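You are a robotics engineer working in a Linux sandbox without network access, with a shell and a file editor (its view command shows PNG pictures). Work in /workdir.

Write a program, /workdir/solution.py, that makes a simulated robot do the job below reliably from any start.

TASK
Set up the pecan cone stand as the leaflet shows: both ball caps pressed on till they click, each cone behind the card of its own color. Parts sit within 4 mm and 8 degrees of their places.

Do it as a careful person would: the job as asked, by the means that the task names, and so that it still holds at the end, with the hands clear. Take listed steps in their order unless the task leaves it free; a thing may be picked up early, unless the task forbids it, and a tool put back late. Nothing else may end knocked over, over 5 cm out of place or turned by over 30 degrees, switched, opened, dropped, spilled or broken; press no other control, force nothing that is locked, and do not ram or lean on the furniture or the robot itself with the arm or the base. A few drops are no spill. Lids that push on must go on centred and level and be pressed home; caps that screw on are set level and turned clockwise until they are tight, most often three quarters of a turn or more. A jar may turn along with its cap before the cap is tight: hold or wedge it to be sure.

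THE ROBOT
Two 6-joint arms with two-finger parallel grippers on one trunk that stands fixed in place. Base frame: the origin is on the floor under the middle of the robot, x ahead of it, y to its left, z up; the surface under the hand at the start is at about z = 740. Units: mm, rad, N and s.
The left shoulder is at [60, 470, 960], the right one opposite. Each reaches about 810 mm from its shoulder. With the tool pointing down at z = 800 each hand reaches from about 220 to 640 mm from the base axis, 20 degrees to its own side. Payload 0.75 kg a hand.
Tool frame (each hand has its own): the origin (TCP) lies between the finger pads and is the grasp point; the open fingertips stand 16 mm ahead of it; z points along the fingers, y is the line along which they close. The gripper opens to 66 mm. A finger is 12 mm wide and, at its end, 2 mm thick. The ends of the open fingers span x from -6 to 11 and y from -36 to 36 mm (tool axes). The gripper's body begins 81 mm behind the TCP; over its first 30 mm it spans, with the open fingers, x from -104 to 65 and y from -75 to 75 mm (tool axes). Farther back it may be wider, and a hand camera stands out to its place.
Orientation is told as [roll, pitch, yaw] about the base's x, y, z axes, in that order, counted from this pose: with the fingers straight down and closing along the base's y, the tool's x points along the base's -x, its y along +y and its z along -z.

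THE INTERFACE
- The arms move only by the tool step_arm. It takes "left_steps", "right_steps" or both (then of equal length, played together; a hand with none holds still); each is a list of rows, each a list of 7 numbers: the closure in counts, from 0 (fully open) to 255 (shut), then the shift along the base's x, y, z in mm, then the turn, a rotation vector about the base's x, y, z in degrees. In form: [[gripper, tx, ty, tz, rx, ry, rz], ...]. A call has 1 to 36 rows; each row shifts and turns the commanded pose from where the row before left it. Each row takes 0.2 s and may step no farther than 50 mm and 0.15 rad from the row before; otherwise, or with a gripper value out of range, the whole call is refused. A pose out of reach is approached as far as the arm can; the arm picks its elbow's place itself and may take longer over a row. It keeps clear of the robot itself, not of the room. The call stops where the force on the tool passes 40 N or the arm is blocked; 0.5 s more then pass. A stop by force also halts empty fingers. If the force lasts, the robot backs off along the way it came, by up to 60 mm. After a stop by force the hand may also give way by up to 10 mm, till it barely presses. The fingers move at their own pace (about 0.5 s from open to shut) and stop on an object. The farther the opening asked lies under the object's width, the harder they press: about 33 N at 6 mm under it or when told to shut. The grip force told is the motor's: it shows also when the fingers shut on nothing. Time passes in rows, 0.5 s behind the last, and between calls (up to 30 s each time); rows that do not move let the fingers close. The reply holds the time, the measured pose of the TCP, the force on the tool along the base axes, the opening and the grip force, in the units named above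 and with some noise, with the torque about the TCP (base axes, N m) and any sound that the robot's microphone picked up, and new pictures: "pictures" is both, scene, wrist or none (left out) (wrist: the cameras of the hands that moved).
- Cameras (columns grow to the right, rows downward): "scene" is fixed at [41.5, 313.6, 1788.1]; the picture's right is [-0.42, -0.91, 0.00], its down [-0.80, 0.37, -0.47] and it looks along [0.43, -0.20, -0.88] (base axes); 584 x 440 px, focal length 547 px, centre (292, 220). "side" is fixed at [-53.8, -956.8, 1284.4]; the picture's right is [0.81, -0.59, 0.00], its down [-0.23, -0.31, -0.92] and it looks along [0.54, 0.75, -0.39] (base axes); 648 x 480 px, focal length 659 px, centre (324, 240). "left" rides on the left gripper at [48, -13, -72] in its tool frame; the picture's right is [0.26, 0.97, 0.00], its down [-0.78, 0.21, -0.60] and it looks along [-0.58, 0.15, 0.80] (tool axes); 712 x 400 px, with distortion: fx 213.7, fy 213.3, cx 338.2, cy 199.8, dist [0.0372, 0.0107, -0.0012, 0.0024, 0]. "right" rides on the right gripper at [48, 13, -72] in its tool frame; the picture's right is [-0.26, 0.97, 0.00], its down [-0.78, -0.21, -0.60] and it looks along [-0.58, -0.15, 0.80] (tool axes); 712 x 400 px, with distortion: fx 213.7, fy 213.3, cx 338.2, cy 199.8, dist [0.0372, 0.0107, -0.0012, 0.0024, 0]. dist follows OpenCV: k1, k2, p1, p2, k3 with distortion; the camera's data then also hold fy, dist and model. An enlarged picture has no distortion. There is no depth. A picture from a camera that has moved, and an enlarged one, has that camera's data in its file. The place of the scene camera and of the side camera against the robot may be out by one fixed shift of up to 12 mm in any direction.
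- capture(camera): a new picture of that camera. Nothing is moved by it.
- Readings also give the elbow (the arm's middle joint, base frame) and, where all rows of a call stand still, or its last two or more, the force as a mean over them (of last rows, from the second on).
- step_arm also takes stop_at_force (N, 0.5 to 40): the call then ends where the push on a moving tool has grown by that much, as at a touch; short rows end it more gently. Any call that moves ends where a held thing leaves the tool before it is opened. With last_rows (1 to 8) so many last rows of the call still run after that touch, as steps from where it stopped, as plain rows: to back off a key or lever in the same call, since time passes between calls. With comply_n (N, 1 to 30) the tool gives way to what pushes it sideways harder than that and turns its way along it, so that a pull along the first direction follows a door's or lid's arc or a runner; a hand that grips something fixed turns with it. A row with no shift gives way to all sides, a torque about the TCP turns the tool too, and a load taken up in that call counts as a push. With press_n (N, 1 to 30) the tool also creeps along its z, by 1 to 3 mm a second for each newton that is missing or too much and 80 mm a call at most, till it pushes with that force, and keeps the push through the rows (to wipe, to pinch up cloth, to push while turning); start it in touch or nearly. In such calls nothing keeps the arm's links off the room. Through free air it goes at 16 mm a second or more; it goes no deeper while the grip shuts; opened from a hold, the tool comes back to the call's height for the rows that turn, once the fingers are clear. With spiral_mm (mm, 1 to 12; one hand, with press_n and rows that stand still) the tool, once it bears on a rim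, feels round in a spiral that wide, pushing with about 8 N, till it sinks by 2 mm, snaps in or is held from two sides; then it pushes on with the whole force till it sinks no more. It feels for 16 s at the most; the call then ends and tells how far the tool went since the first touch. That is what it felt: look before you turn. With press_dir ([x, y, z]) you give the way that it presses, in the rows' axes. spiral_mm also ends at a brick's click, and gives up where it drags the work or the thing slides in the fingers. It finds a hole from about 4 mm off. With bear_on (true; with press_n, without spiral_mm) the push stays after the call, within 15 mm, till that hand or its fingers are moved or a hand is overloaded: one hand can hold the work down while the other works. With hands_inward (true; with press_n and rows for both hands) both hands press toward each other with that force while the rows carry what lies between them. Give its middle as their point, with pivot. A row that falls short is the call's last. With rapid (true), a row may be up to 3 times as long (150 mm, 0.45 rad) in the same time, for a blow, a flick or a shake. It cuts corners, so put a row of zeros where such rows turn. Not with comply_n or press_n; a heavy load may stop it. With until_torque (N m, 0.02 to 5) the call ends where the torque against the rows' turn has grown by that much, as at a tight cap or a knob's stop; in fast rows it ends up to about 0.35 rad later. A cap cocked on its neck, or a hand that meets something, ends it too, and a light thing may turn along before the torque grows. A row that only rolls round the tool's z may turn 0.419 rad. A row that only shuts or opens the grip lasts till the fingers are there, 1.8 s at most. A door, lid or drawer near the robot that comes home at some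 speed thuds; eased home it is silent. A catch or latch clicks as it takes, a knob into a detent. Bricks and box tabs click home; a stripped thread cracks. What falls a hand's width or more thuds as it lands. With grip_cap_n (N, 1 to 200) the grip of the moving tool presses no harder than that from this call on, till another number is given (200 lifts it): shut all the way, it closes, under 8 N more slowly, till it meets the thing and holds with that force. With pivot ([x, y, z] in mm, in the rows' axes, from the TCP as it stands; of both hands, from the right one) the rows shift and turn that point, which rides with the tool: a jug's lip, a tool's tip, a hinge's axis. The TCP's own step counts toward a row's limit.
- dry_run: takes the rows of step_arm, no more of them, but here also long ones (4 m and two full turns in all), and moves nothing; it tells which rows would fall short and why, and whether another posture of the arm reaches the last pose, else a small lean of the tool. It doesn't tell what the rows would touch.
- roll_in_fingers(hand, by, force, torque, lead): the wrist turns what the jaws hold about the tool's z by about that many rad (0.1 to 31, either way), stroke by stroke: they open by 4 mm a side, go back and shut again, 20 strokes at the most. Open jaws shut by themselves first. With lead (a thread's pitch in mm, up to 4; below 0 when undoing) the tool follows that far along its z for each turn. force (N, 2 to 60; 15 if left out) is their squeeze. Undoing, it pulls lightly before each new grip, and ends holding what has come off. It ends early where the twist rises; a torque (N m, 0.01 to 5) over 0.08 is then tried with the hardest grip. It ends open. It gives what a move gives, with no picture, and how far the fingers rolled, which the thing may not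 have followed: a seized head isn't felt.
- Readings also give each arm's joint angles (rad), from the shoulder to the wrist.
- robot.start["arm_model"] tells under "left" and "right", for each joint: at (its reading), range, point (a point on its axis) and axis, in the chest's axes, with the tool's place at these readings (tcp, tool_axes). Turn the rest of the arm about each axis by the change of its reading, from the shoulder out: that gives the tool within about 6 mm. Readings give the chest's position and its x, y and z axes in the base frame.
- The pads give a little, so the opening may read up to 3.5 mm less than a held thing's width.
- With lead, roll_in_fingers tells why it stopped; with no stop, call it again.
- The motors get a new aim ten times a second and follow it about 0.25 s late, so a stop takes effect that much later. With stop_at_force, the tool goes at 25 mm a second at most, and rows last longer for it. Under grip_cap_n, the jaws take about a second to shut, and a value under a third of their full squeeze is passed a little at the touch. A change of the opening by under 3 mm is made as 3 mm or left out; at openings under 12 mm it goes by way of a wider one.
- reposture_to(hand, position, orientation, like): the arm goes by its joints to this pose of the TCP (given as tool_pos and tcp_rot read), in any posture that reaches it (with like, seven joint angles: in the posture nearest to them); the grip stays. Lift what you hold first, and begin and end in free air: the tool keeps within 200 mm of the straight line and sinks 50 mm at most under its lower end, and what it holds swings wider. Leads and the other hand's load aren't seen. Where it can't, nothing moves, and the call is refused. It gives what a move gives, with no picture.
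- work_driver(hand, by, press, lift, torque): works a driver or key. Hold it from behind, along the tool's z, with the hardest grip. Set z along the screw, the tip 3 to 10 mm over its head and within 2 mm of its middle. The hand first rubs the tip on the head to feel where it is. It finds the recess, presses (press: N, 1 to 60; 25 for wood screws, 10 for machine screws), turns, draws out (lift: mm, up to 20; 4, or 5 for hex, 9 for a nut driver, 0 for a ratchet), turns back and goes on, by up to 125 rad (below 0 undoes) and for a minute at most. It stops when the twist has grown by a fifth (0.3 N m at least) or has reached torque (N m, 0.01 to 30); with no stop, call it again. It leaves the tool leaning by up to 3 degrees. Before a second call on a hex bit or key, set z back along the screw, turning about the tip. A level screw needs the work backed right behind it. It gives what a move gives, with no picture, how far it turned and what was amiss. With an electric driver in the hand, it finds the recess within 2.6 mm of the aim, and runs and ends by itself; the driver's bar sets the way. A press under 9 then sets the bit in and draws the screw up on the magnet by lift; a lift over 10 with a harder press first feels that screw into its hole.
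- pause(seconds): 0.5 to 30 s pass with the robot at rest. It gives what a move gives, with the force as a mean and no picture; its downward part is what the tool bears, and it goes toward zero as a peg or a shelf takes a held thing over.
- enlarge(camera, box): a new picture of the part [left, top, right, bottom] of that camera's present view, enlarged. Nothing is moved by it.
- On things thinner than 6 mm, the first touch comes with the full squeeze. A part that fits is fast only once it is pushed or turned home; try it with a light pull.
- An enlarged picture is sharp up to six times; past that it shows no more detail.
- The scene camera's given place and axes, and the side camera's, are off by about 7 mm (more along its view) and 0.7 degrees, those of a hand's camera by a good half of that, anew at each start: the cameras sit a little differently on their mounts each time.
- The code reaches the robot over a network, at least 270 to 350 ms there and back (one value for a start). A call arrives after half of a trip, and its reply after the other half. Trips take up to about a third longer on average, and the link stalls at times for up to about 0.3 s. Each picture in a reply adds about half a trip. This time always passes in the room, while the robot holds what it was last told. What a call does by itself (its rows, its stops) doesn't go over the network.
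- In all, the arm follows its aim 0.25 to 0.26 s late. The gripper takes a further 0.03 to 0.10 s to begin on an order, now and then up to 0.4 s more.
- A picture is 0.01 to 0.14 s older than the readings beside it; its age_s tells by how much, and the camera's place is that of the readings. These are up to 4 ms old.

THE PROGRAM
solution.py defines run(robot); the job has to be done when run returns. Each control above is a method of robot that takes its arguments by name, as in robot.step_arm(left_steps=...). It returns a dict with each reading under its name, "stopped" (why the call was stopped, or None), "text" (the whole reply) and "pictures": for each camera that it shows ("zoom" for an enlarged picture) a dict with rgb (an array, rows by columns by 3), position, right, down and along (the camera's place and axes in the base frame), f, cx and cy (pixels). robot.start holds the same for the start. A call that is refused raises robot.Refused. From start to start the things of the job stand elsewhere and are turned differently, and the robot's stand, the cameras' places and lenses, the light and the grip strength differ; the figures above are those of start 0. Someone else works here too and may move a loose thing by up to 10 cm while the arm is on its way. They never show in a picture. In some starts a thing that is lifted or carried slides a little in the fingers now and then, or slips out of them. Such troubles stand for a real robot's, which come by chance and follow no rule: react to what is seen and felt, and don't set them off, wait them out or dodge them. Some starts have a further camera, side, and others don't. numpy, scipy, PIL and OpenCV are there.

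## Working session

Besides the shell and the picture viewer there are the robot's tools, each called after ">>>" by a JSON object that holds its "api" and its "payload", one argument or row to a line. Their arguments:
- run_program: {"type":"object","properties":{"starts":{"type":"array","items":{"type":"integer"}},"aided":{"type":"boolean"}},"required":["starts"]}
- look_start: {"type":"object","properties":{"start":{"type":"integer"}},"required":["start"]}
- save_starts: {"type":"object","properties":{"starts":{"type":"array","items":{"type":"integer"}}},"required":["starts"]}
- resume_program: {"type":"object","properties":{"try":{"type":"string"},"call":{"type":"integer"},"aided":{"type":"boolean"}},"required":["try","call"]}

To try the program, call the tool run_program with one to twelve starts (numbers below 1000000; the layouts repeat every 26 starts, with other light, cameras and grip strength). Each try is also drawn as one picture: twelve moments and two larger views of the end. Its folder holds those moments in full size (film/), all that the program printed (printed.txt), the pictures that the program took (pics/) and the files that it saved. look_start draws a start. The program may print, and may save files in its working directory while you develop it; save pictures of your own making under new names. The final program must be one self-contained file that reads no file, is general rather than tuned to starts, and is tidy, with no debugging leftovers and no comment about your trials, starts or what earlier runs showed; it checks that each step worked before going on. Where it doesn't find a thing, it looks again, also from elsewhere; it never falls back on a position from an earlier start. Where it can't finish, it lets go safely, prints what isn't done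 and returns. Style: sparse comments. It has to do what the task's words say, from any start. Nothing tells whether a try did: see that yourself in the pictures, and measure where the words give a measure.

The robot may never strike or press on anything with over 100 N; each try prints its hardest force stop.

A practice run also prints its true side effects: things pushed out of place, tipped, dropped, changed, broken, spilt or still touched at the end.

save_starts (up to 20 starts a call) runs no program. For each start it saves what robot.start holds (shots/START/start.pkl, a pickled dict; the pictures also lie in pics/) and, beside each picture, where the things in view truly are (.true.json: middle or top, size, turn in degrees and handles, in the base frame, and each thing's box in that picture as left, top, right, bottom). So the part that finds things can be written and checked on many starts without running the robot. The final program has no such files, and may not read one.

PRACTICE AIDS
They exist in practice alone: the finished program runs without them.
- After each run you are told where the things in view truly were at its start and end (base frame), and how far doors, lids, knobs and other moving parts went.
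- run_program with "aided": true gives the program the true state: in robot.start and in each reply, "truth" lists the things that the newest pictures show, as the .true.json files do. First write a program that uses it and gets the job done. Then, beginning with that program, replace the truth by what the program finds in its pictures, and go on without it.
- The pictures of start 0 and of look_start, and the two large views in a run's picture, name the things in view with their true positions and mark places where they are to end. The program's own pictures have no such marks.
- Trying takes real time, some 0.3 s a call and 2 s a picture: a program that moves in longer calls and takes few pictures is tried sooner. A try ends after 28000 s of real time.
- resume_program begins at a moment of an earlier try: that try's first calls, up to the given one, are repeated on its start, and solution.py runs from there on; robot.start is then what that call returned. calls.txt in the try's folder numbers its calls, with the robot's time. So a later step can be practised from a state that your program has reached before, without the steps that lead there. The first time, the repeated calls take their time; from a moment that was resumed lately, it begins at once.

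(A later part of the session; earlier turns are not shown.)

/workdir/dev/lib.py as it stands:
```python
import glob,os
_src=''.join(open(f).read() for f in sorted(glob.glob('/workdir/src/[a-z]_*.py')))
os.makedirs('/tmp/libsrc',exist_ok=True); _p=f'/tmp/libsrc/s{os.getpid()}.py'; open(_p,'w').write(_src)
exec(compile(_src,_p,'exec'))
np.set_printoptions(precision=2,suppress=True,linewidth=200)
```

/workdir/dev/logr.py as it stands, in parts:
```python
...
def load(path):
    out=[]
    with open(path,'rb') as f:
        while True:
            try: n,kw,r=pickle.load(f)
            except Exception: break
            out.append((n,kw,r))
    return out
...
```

>>> {"api": "run_program", "payload": {
  "starts": [0]
}}

```text
start 0: the program ran to its end; ended at 212 s after 85 calls; force stops 0; side effects: none; picture: runs/018_start0/film.png
truly, at the start (base frame, mm): stand base middle [592.0, 70.0, 748.0], turned -85.0 degrees; end board middle [510.0, -123.0, 812.0], turned -86.0 degrees; cone shelf middle [355.0, 70.0, 745.0], turned -90.0 degrees; sign post middle [558.0, -220.0, 788.0], turned -86.0 degrees; end board middle [513.0, -173.0, 812.0], turned -86.0 degrees; cone shelf middle [441.0, 55.0, 745.0], turned -92.0 degrees; sign post middle [474.0, -225.0, 788.0], turned -86.0 degrees; sign board middle [516.0, -409.0, 762.0], turned -164.0 degrees; red pecan cone middle [455.0, 255.0, 753.0], turned -90.0 degrees; red pecan cone middle [615.0, 331.0, 753.0], turned -90.0 degrees; red flavor card middle [524.0, -286.0, 766.0], turned -86.0 degrees; green pecan cone middle [455.0, 331.0, 753.0], turned -90.0 degrees; green pecan cone middle [615.0, 407.0, 753.0], turned -90.0 degrees; green flavor card middle [572.0, -283.0, 766.0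], turned -86.0 degrees; blue pecan cone middle [455.0, 407.0, 753.0], turned -90.0 degrees; blue pecan cone middle [615.0, 255.0, 753.0], turned -90.0 degrees
truly, at the end (base frame, mm): stand base middle [611.0, 109.0, 748.0], turned -52.0 degrees; end board middle [510.0, -123.0, 812.0], turned -86.0 degrees; cone shelf middle [355.0, 70.0, 745.0], turned -90.0 degrees; sign post middle [558.0, -220.0, 788.0], turned -86.0 degrees; end board middle [513.0, -173.0, 812.0], turned -86.0 degrees; cone shelf middle [432.0, 53.0, 745.0], turned -86.0 degrees; sign post middle [474.0, -225.0, 788.0], turned -86.0 degrees; sign board middle [516.0, -409.0, 762.0], turned -164.0 degrees; red pecan cone middle [455.0, 255.0, 753.0], turned -90.0 degrees; red pecan cone middle [615.0, 331.0, 753.0], turned -90.0 degrees; red flavor card middle [524.0, -286.0, 766.0], turned -86.0 degrees; green pecan cone middle [455.0, 331.0, 753.0], turned -90.0 degrees; green pecan cone middle [615.0, 407.0, 753.0], turned -90.0 degrees; green flavor card middle [572.0, -283.0, 766.0], turned -86.0 degrees; blue pecan cone middle [455.0, 407.0, 753.0], turned -90.0 degrees; blue pecan cone middle [617.0, 269.0, 753.0], turned -104.0 degrees
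```

```bash
cd /workdir; cat $(ls -d runs/* | tail -1)/dev.txt
```

```text
[44] base [593.98  72.71 740.  ] -85.0011167407673
[47] look1 left base 0.93 d[ 0.  -0.3  0. ] [0. 0. 0.] lb[ 0.3 -0.4  0.1]0.10 0.1s
[48] [[0.58 1.21 1.08]]
[49] look2 left base 0.95 d[-0.  0.  0.] [0.  0.  0.1] lb[ 0.2 -0.3  0.3]0.12 0.1s
[50] [[-0.35  1.26 -0.8 ]]
[51] look3 left base 0.94 d[ 0.  -0.1  0. ] [ 0.  0. -0.] lb[ 0.2 -0.3  0.5]0.08 0.1s
[52] [[-0.47  0.06  0.64]]
[53] [[ 0.85 -0.31 -0.65]]
[54] width 10.3
[58] look4 left,scene base 0.96 d[0.5 0.9 0. ] [0.  0.  0.4] lb[ 0.5 -0.1  0.6]0.18 0.3s
[58] [-10, 0, 0, 0, 0, 0] miss [[-2.18 -1.4  -0.37]] base err [5.54 2.97 0.  ] 1.1530689519898478 w 10.1 [12.6, -6.8, -3.7] [0.02, 0.0, 0.14]
[62] look5 left,scene base 0.95 d[ 0.4 -0.1  0. ] [0.  0.  0.4] lb[ 0.7 -0.3  0.4]0.14 0.4s
[62] [-20, 0, 0, 0, 0, 0] miss [[-3.15 -3.57 -0.4 ]] base err [8.77 5.81 0.  ] 2.215236850198773 w 10.1 [11.6, -6.4, -3.0] [0.06, 0.03, 0.18]
[66] look6 left,scene base 0.97 d[-0.5  1.   0. ] [ 0.   0.  -0.3] lb[ 0.8 -0.2  0.9]0.20 0.3s
[66] [-20, 20, 0, 0, 0, 0] miss [[ 1.47  4.12 -0.5 ]] base err [ 1.15 -2.76  0.  ] 0.7270846592899302 w 10.1 [4.2, -4.0, -3.6] [-0.28, -0.21, 0.02]
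[70] look7 left,scene base 0.96 d[-3.5 -2.3  0. ] [ 0.   0.  -1.6] lb[ 0.5 -0.4  0.9]0.18 0.3s
[70] [-10, 20, 0, 0, 0, 0.2] miss [[ 0.29  3.   -0.81]] base err [-5.66 -4.78  0.  ] -3.2349273284138413 w 10.3 [-6.8, 4.4, 2.3] [-0.36, -0.33, -0.37]
[74] look8 left,scene base 0.98 d[-0.4 -1.   0. ] [ 0.   0.  -0.2] lb[ 0.5 -0.4  0.7]0.23 0.3s
[74] [0, 30, 0, 0, 0, 0.4] miss [[ 0.4   3.48 -0.79]] base err [-6.88 -7.28  0.  ] -4.058408609085856 w 10.3 [-8.7, 5.4, 3.6] [-0.29, -0.36, -0.51]
[78] look9 left,scene base 0.98 d[ 0.2 -0.8  0. ] [0. 0. 0.] lb[ 0.3 -0.5  0.6]0.23 0.3s
[78] [10, 45, 0, 0, 0, 0.6] miss [[ 0.15  3.38 -0.72]] base err [-6.19 -8.91  0.  ] -4.318701966758655 w 10.3 [-8.9, 5.8, 3.1] [-0.36, -0.29, -0.46]
[82] look10 left,scene base 0.97 d[1.6 0.6 0. ] [0.  0.  0.5] lb[ 0.5 -0.4  0.7]0.19 0.3s
[82] [30, 50, 0, 0, 0, 0.65] miss [[ 4.67  7.7  -0.6 ]] base err [ -9.99 -13.06   0.  ] -4.0090377019211365 w 10.3 [-10.9, 4.2, 3.8] [-0.12, -0.27, -0.44]
```

```bash
cd /workdir
python3 -c "
import json; d=json.load(open('shots/4/pics/000_scene.true.json')); print(json.dumps(d)[:900])"; cat dev/det.py | head -20
```

```text
{"time_s": 0.0, "things": [{"name": "stand base", "centre": [618.0, 105.0, 748.0], "size": [256.0, 172.0, 16.0], "yaw": 82.0, "tilt": 0, "foot_top_z": [740.0, 756.0], "box": [221, 143, 352, 248]}, {"name": "end board", "centre": [525.0, -98.0, 812.0], "size": [10.0, 128.0, 132.0], "yaw": -90.0, "tilt": 0, "foot_top_z": [746.0, 878.0], "box": [356, 124, 404, 185]}, {"name": "cone shelf", "centre": [357.0, 64.0, 745.0], "size": [250.0, 54.0, 10.0], "yaw": -91.0, "tilt": 0, "foot_top_z": [740.0, 750.0], "box": [347, 218, 429, 298]}, {"name": "sign post", "centre": [567.0, -198.0, 788.0], "size": [18.0, 18.0, 85.0], "yaw": -90.0, "tilt": 0, "foot_top_z":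 [746.0, 831.0], "box": [392, 113, 400, 126]}, {"name": "end board", "centre": [525.0, -148.0, 812.0], "size": [10.0, 128.0, 132.0], "yaw": -90.0, "tilt": 0, "foot_top_z": [746.0, 878.0], "box": [374, 112, 419, 173]}, {"name": "cone shelf", "
import sys,time; sys.path.insert(0,'dev')
from lib import *; from logr import load,pic; from viz import *
ims=[]
for d in sorted(glob.glob('runs/009_*')):
    L=load(d+'/log.pkl'); V=[]
    for n,kw,r in L:
        if n=='enlarge' and kw['camera']=='scene':
            v=View(pic(r['pictures']['zoom'])); v.doubt=(12,.5); V.append(v)
    known=[]; print(d,[round(v.grain,4) for v in V])
    for kind,paint,n in (('rack',None,1),('base',None,1),('shelf',None,2),('sign','dark',1),('cone','red',2),('cone','green',2),('cone','blue',2),('cap','red',2)):
        t0=time.time(); g=stocked_rack() if kind=='rack' else [Thing(kind,paint,np.eye(4))]
        F=sorted([f for v in V for f in detect(v,g,(520,0),(330,520),known)],key=lambda f:-f[0]); got=[]
        for q,T in F:
            m=apply(T,g[0].shape.middle)
            if all(norm(m-o[1])>20 for o in got): got.append((q,m,T))
        for q,m,T in got[:n]:
            g=stocked_rack() if kind=='rack' else [Thing(kind,paint,np.eye(4))]; put(g,T); known+=g
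        print(' ',kind,paint,'%.1fs'%(time.time()-t0),[(round(q,2),int(m[0]),int(m[1]),int(deg(yaw_of(T)))) for q,m,T in got[:n+1]])
    ims+=[draw([Trace(v,known)],1) for v in V]
sheet(ims[:9],'/tmp/a.png',3); sheet(ims[9:],'/tmp/b.png',3)
```

```bash
cd /workdir; ls; wc -l src/*.py dev/*.py
```

```text
dev
lay.py
mont.py
pics
runs
shots
solution.py
src
start0
  105 src/a_geom.py
  155 src/b_shape.py
  127 src/c_parts.py
  386 src/d_vision.py
  238 src/e_arm.py
  161 src/f_sight.py
  206 src/g_motion.py
   38 dev/basic.py
   72 dev/cal.py
   20 dev/det.py
   36 dev/dimfit.py
   19 dev/fake.py
   56 dev/fing.py
   29 dev/hooks.py
   17 dev/j.py
   45 dev/kin.py
    5 dev/lib.py
   27 dev/logr.py
    5 dev/mk.py
   23 dev/models0.py
   34 dev/t1.py
   23 dev/t2.py
   32 dev/t3.py
   27 dev/viz.py
 1886 total
```

```bash
cd /workdir; cat src/a_geom.py src/b_shape.py src/c_parts.py
```

```text
from copy import copy
from functools import cached_property

import cv2
import numpy as np
from scipy.spatial import ConvexHull
from scipy.spatial.transform import Rotation

# ---------------------------------------------------------------- geometry

X, Y, Z = np.eye(3)
DOWN = np.diag([-1.0, 1.0, -1.0])
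rad, deg, norm = np.radians, np.degrees, np.linalg.norm


def rx(a):
    c, s = np.cos(a), np.sin(a)
    return np.array([[1, 0, 0], [0, c, -s], [0, s, c]])


def ry(a):
    c, s = np.cos(a), np.sin(a)
    return np.array([[c, 0, s], [0, 1, 0], [-s, 0, c]])


def rz(a):
    c, s = np.cos(a), np.sin(a)
    return np.array([[c, -s, 0], [s, c, 0], [0, 0, 1]])


def rot(v):
    return cv2.Rodrigues(np.asarray(v, float))[0]


def rotvec(R):
    return Rotation.from_matrix(R).as_rotvec()


def pose(R=None, p=(0, 0, 0)):
    T = np.eye(4)
    if R is not None:
        T[:3, :3] = R
    T[:3, 3] = p
    return T


def at(x=0.0, y=0.0, z=0.0, yaw=0.0):
    return pose(rz(yaw), (x, y, z))


def raised(T, height):
    return at(z=height) @ T


def backed(T, distance):
    return T @ at(z=-distance)


def inv(T):
    return pose(T[:3, :3].T, -T[:3, :3].T @ T[:3, 3])


def squared_up(T):
    U, _, V = np.linalg.svd(T[:3, :3])
    return pose(U @ V, T[:3, 3])


def apply(T, P):
    return np.asarray(P) @ T[:3, :3].T + T[:3, 3]


def unit(v):
    return v / np.maximum(norm(v, axis=-1, keepdims=True), 1e-12)


def wrap(a):
    return (a + np.pi) % (2 * np.pi) - np.pi


def yaw_of(T):
    return np.arctan2(T[1, 0] - T[0, 1], T[0, 0] + T[1, 1])


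def tilt_of(T):
    return np.arccos(np.clip(T[2, 2], -1, 1))


def twist(xi, pivot):
    """The motion that turns by xi[3:] about pivot and shifts by xi[:3]."""
    R = rot(xi[3:])
    return pose(R, pivot + xi[:3] - R @ pivot)


def untwist(M, pivot):
    return np.r_[apply(M, pivot) - pivot, rotvec(M[:3, :3])]


def between(A, B, t):
    R = rot(t * rotvec(B[:3, :3] @ A[:3, :3].T)) @ A[:3, :3]
    return pose(R, A[:3, 3] + t * (B[:3, 3] - A[:3, 3]))


def turn_onto(a, b):
    axis = np.cross(a, b)
    return rot(unit(axis) * np.arctan2(norm(axis), a @ b))


# ---------------------------------------------------------------- shapes

class Shape:
    """A rigid thing: sampled edges for the cameras, convex solids for hiding and collisions."""

    def __init__(self):
        # edge columns: point, tangent, normal of face one and of face two, spacing, face one is brighter
        self.edges = np.zeros((0, 14))
        # outline columns: point on the axis, radius, slope, spacing
        self.outlines = np.zeros((0, 6))
        self.balls, self.solids, self.corners = [], [], []

    def add(self, P, t, n1, n2, gap, bright):
        rows = np.zeros((len(P), 14))
        rows[:, 0:3], rows[:, 3:6], rows[:, 6:9], rows[:, 9:12] = P, t, n1, n2
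        rows[:, 12], rows[:, 13] = gap, bright
        self.edges = np.vstack([self.edges, rows])

    def line(self, a, b, n1, n2, bright=False, gap=1.5):
        a, b = np.array(a, float), np.array(b, float)
        n = max(1, round(norm(b - a) / gap - 0.1))
        self.add(a + np.outer((np.arange(n) + 0.5) / n, b - a), unit(b - a), n1, n2, gap, bright)

    def ring(self, centre, r, wall, face=Z, bright=False):
        n = max(16, round(r * 4 / 8) * 8)
        a = (np.arange(n) + 0.5) * 2 * np.pi / n
        out = np.c_[np.cos(a), np.sin(a), 0 * a]
        self.add(centre + r * out, np.cross(Z, out), face, wall * out, 2 * np.pi * r / n, bright)

    def rim(self, x, y, z, dx, dy, wall, corner=0.0):
        """The edges of a level rectangle; its walls face out (1) or in (-1)."""
        for n, t, half, length in ((X, Y, dx, dy), (-X, Y, dx, dy), (Y, X, dy, dx), (-Y, X, dy, dx)):
            mid = np.array([x, y, z]) + n * half / 2
            if length > 5:
                reach = t * (length / 2 - corner)
                self.line(mid - reach, mid + reach, Z, wall * n, True)

    def prism(self, outline, thick, frame):
        """The edges of a counter-clockwise outline drawn out along the z of frame."""
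        P = np.c_[outline, np.zeros(len(outline))] @ frame.T
        ez = frame[:, 2]
        sides = np.cross(unit(np.roll(P, -1, 0) - P), ez)
        for i, (a, b) in enumerate(zip(P, np.roll(P, -1, 0))):
            for s in (1, -1):
                self.line(a + s * ez * thick / 2, b + s * ez * thick / 2, sides[i], s * ez)
            if thick > 5:
                self.line(a - ez * thick / 2, a + ez * thick / 2, sides[i], sides[i - 1])

    def solid(self, points):
        points = np.array(points, float)
        self.solids.append(np.unique(ConvexHull(points).equations.round(5), axis=0))
        self.corners.append(points)

    def box(self, xs, ys, zs):
        self.solid([(x, y, z) for x in xs for y in ys for z in zs])

    def turned(self, x, y, z0, r0, z1, r1, drawn=True):
        """An upright cylinder or cone."""
        n = round((z1 - z0) / 1.5 - 0.1)
        t = (np.arange(n) + 0.5) / n
        one = np.ones(n)
        rows = np.c_[x * one, y * one, z0 + t * (z1 - z0), r0 + t * (r1 - r0), one * (r1 - r0) / (z1 - z0), 1.5 * one]
        if drawn:
            self.outlines = np.vstack([self.outlines, rows])
        a = np.arange(10) * np.pi / 5
        self.solid([(x + r * np.cos(b), y + r * np.sin(b), z) for z, r in ((z0, r0), (z1, r1)) for b in a])

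    def peg(self, x, y, z0, z1):
        self.turned(x, y, z0, 4.0, z1 - 2, 4.0)
        self.ring(np.array([x, y, z1]), 2.4, 1)

    def seen_from(self, eye):
        """Edge points facing eye: points, tangents, directions into face one, spacings, polarities."""
        E = self.edges
        ray = unit(eye - E[:, :3])
        one, two = (ray * E[:, 6:9]).sum(1), (ray * E[:, 9:12]).sum(1)
        into = np.cross(E[:, 3:6], E[:, 6:9])
        into *= -np.sign((into * E[:, 9:12]).sum(1))[:, None]
        keep = (np.maximum(one, two) > 0.05) & (np.minimum(abs(one), abs(two) + E[:, 13]) > 0.04)
        parts = [np.c_[E[:, :6], into, E[:, 12], E[:, 13] * (one > 0.1)][keep]]
        O = self.outlines
        if len(O):
            d = eye - O[:, :3]
            cos = (O[:, 3] + O[:, 4] * d[:, 2]) / np.maximum(np.hypot(d[:, 0], d[:, 1]), 1e-6)
            for s in (1, -1):
                a = np.arctan2(d[:, 1], d[:, 0]) + s * np.arccos(np.clip(cos, -1, 1))
                out = np.c_[np.cos(a), np.sin(a), 0 * a]
                rows = np.c_[O[:, :3] + out * O[:, 3:4], unit(Z + out * O[:, 4:5]), -out, O[:, 5], 0 * a]
                parts.append(rows[abs(cos) < 0.9])
        for centre, r in self.balls:
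            d = norm(eye - centre)
            w = (eye - centre) / d
            u = unit(np.cross(w, X + 0.31 * Y))
            a = np.arange(48)[:, None] * np.pi / 24
            out = np.cos(a) * u + np.sin(a) * np.cross(w, u)
            P = centre + w * r * r / d + out * r * np.sqrt(max(1 - (r / d) ** 2, 0))
            parts.append(np.c_[P, np.cross(w, out), -out, np.full(48, r * np.pi / 24), np.zeros(48)])
        return np.vstack(parts)

    def bound(self, pitch=5.0):
        P = np.vstack(self.corners)
        self.middle = (P.min(0) + P.max(0)) / 2
        self.radius = norm(P - self.middle, axis=1).max()
        self.box_half = np.ptp(P, axis=0) / 2
        self.wires = np.unique(np.vstack([hull_wires(c, pitch) for c in self.corners]).round(2), axis=0)
        return self


def hull_wires(corners, pitch):
    """Points along the edges of a convex solid."""
    hull = ConvexHull(corners)
    points = [corners]
    for face, plane, neighbours in zip(hull.simplices, hull.equations, hull.neighbors):
        for k, other in enumerate(neighbours):
            a, b = corners[np.sort(np.delete(face, k))]
            if plane[:3] @ hull.equations[other, :3] < 0.999:
                points.append(np.linspace(a, b, int(norm(b - a) / pitch) + 2))
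    return np.vstack(points)


def depth_in(shape, P):
    """How far the points lie inside the shape; below zero outside."""
    return np.max([-(P @ S[:, :3].T + S[:, 3]).max(1) for S in shape.solids], axis=0)


def hides(shape, eye, P, grow):
    """Which points the shape hides from eye, all in its own frame."""
    d = P - eye
    along = np.clip(d @ (shape.middle - eye) / (d * d).sum(1), 0, 1)
    near = np.flatnonzero(norm(eye + d * along[:, None] - shape.middle, axis=1) < shape.radius + max(grow, 0))
    hidden = np.zeros(len(P), bool)
    if len(near):
        d = d[near]
        end = 1 - 1.0 / norm(d, axis=1)
        for S in shape.solids:
            rate = d @ S[:, :3].T + 1e-9
            t = (grow - S[:, :3] @ eye - S[:, 3]) / rate
            enter = np.where(rate < 0, t, 0).max(1)
            leave = np.where(rate > 0, t, 1).min(1)
            hidden[near] |= (enter < np.minimum(leave, end)) & (enter > 0)
    return hidden


def gap(a, b, limit):
    """About the least distance between two things, up to limit; below zero where they overlap."""
    if norm(a.middle - b.middle) > a.shape.radius + b.shape.radius + limit:
        return limit
    for one, other in ((a, b), (b, a)):
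        P = apply(inv(other.T) @ one.T, one.shape.wires)
        P = P[(abs(P - other.shape.middle) < other.shape.box_half + max(limit, 0)).all(1)]
        if len(P):
            limit = min(limit, -depth_in(other.shape, P).max())
    return limit


# ---------------------------------------------------------------- the kit

TABLE = 740.0
COLOURS = {"red": -68.0, "green": 0.0, "blue": 68.0}
END, FRONT, BACK = 112.0, -22.0, 50.0
CONE_SLOPE = np.arctan2(24.0 - 1.3, 112.8)


def base_shape():
    s = Shape()
    s.rim(0, 0, 16, 256, 172, 1, 7)
    s.box((-128, 128), (-86, 86), (0, 16))
    for u in (-END, END):
        s.rim(u, 14, 16, 11.2, 129.4, -1)
    for u in COLOURS.values():
        s.rim(u, -72, 16, 57.2, 3, -1)
    return s


def shelf_shape():
    s = Shape()
    s.rim(0, 0, 10, 250, 54, 1, 6)
    s.box((-125, 125), (-27, 27), (0, 10))
    for u, r in ((-END, 4.6), (-68, 16), (0, 16), (68, 16), (END, 4.6)):
        s.ring(np.array([u, 0, 10]), r, -1, Z, True)
    return s


def board_shape():
    s = Shape()
    s.prism([(-64, 0), (64, 0), (64, 110), (6, 110), (6, 82), (-64, 82)], 10, np.array([Y, Z, X]).T)
    s.box((-5, 5), (-64, 64), (0, 82))
    s.box((-5, 5), (6, 64), (0, 110))
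    s.peg(0, -36, 82, 104)
    s.peg(0, 36, 110, 132)
    return s


def post_shape():
    s = Shape()
    s.turned(0, 0, 0, 9, 70, 9)
    s.ring(np.array([0, 0, 70.7]), 8.7, 1)
    s.ring(np.array([0, 0, 0.3]), 8.7, 1, -Z)
    s.peg(0, 0, 71, 85)
    return s


def plate_shape(length, thick, height):
    s = Shape()
    x = length / 2
    s.prism([(-x, 0), (x, 0), (x, height), (-x, height)], thick, np.array([X, Z, -Y]).T)
    s.box((-x, x), (-thick / 2, thick / 2), (0, height))
    return s


def cone_shape():
    s = Shape()
    s.turned(0, 0, 0, 1.3, 112.8, 24.0)
    s.ring(np.array([0, 0, 112.8]), 24.0, 1)
    s.turned(0, 0, 112.8, 22, 122, 9, drawn=False)
    return s


def cap_shape():
    s = Shape()
    s.balls.append((np.array([0, 0, 10.9]), 11.8))
    s.solid(np.array([0, 0, 10.9]) + 11.8 * unit(np.delete(np.mgrid[-1:2, -1:2, -1:2].reshape(3, -1).T, 13, 0)))
    return s


def rack_shape():
    s = Shape()
    s.rim(0, 0, 16, 230, 156, 1, 7)
    s.box((-115, 115), (-78, 78), (0, 16))
    return s


def leaflet_shape():
    s = Shape()
    up, out = rx(rad(-32)) @ Z, rx(rad(-32)) @ -Y
    corners = [np.array([x, 0, 8]) + h * up for x, h in ((-210, 0), (210, 0), (210, 297), (-210, 297))]
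    for a, b in zip(corners, np.roll(corners, -1, 0)):
        s.line(a, b, out, unit(np.cross(b - a, out)))
    s.solid(corners + [(x, 160, 0) for x in (-210, 210)])
    return s


SHAPES = {kind: shape.bound() for kind, shape in {
    "base": base_shape(), "shelf": shelf_shape(), "board": board_shape(), "post": post_shape(),
    "sign": plate_shape(250, 16, 44), "card": plate_shape(56, 2, 40), "cone": cone_shape(), "cap": cap_shape(),
    "rack": rack_shape(), "leaflet": leaflet_shape()}.items()}

# how each kind lies on the table
RESTS = {"cone": pose(ry(np.pi / 2 - CONE_SLOPE), (-60, 0, 1.3))}


class Thing:
    def __init__(self, kind, paint=None, T=None, shape=None):
        self.kind, self.paint, self.T = kind, paint, T
        self.shape = shape or SHAPES[kind]
        self.rest = RESTS.get(kind, np.eye(4))
        self.period = {"cap": 1, "post": 1, "shelf": 180, "sign": 180}.get(kind, 360)
        # what it sits on or in, its place there, and the spread of its pose about that place and a pivot
        self.on, self.seat, self.play, self.pivot = None, None, None, self.shape.middle
        self.blur, self.margin = 0.2, 0.0

    def __str__(self):
        return f"{self.paint} {self.kind}" if self.kind in ("cone", "card") else self.kind

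    def sit(self, on, seat, play, pivot=(0, 0, 0)):
        self.on, self.seat, self.play, self.pivot = on, seat, play, np.array(pivot, float)

    @property
    def middle(self):
        return apply(self.T, self.shape.middle)


def stocked_rack():
    rack = Thing("rack", T=np.eye(4))
    parts = [Thing("board", "white", at(x, 0, 6)) for x in (-92, -42)]
    parts += [Thing("post", "white", at(8, y, 6)) for y in (-42, 42)]
    parts += [Thing("card", paint, at(72, y, 6)) for paint, y in (("blue", -44), ("red", 4), ("green", 52))]
    for part in parts:
        part.sit(rack, part.T, sliding(0.5, 0.4))
    return [rack] + parts
```

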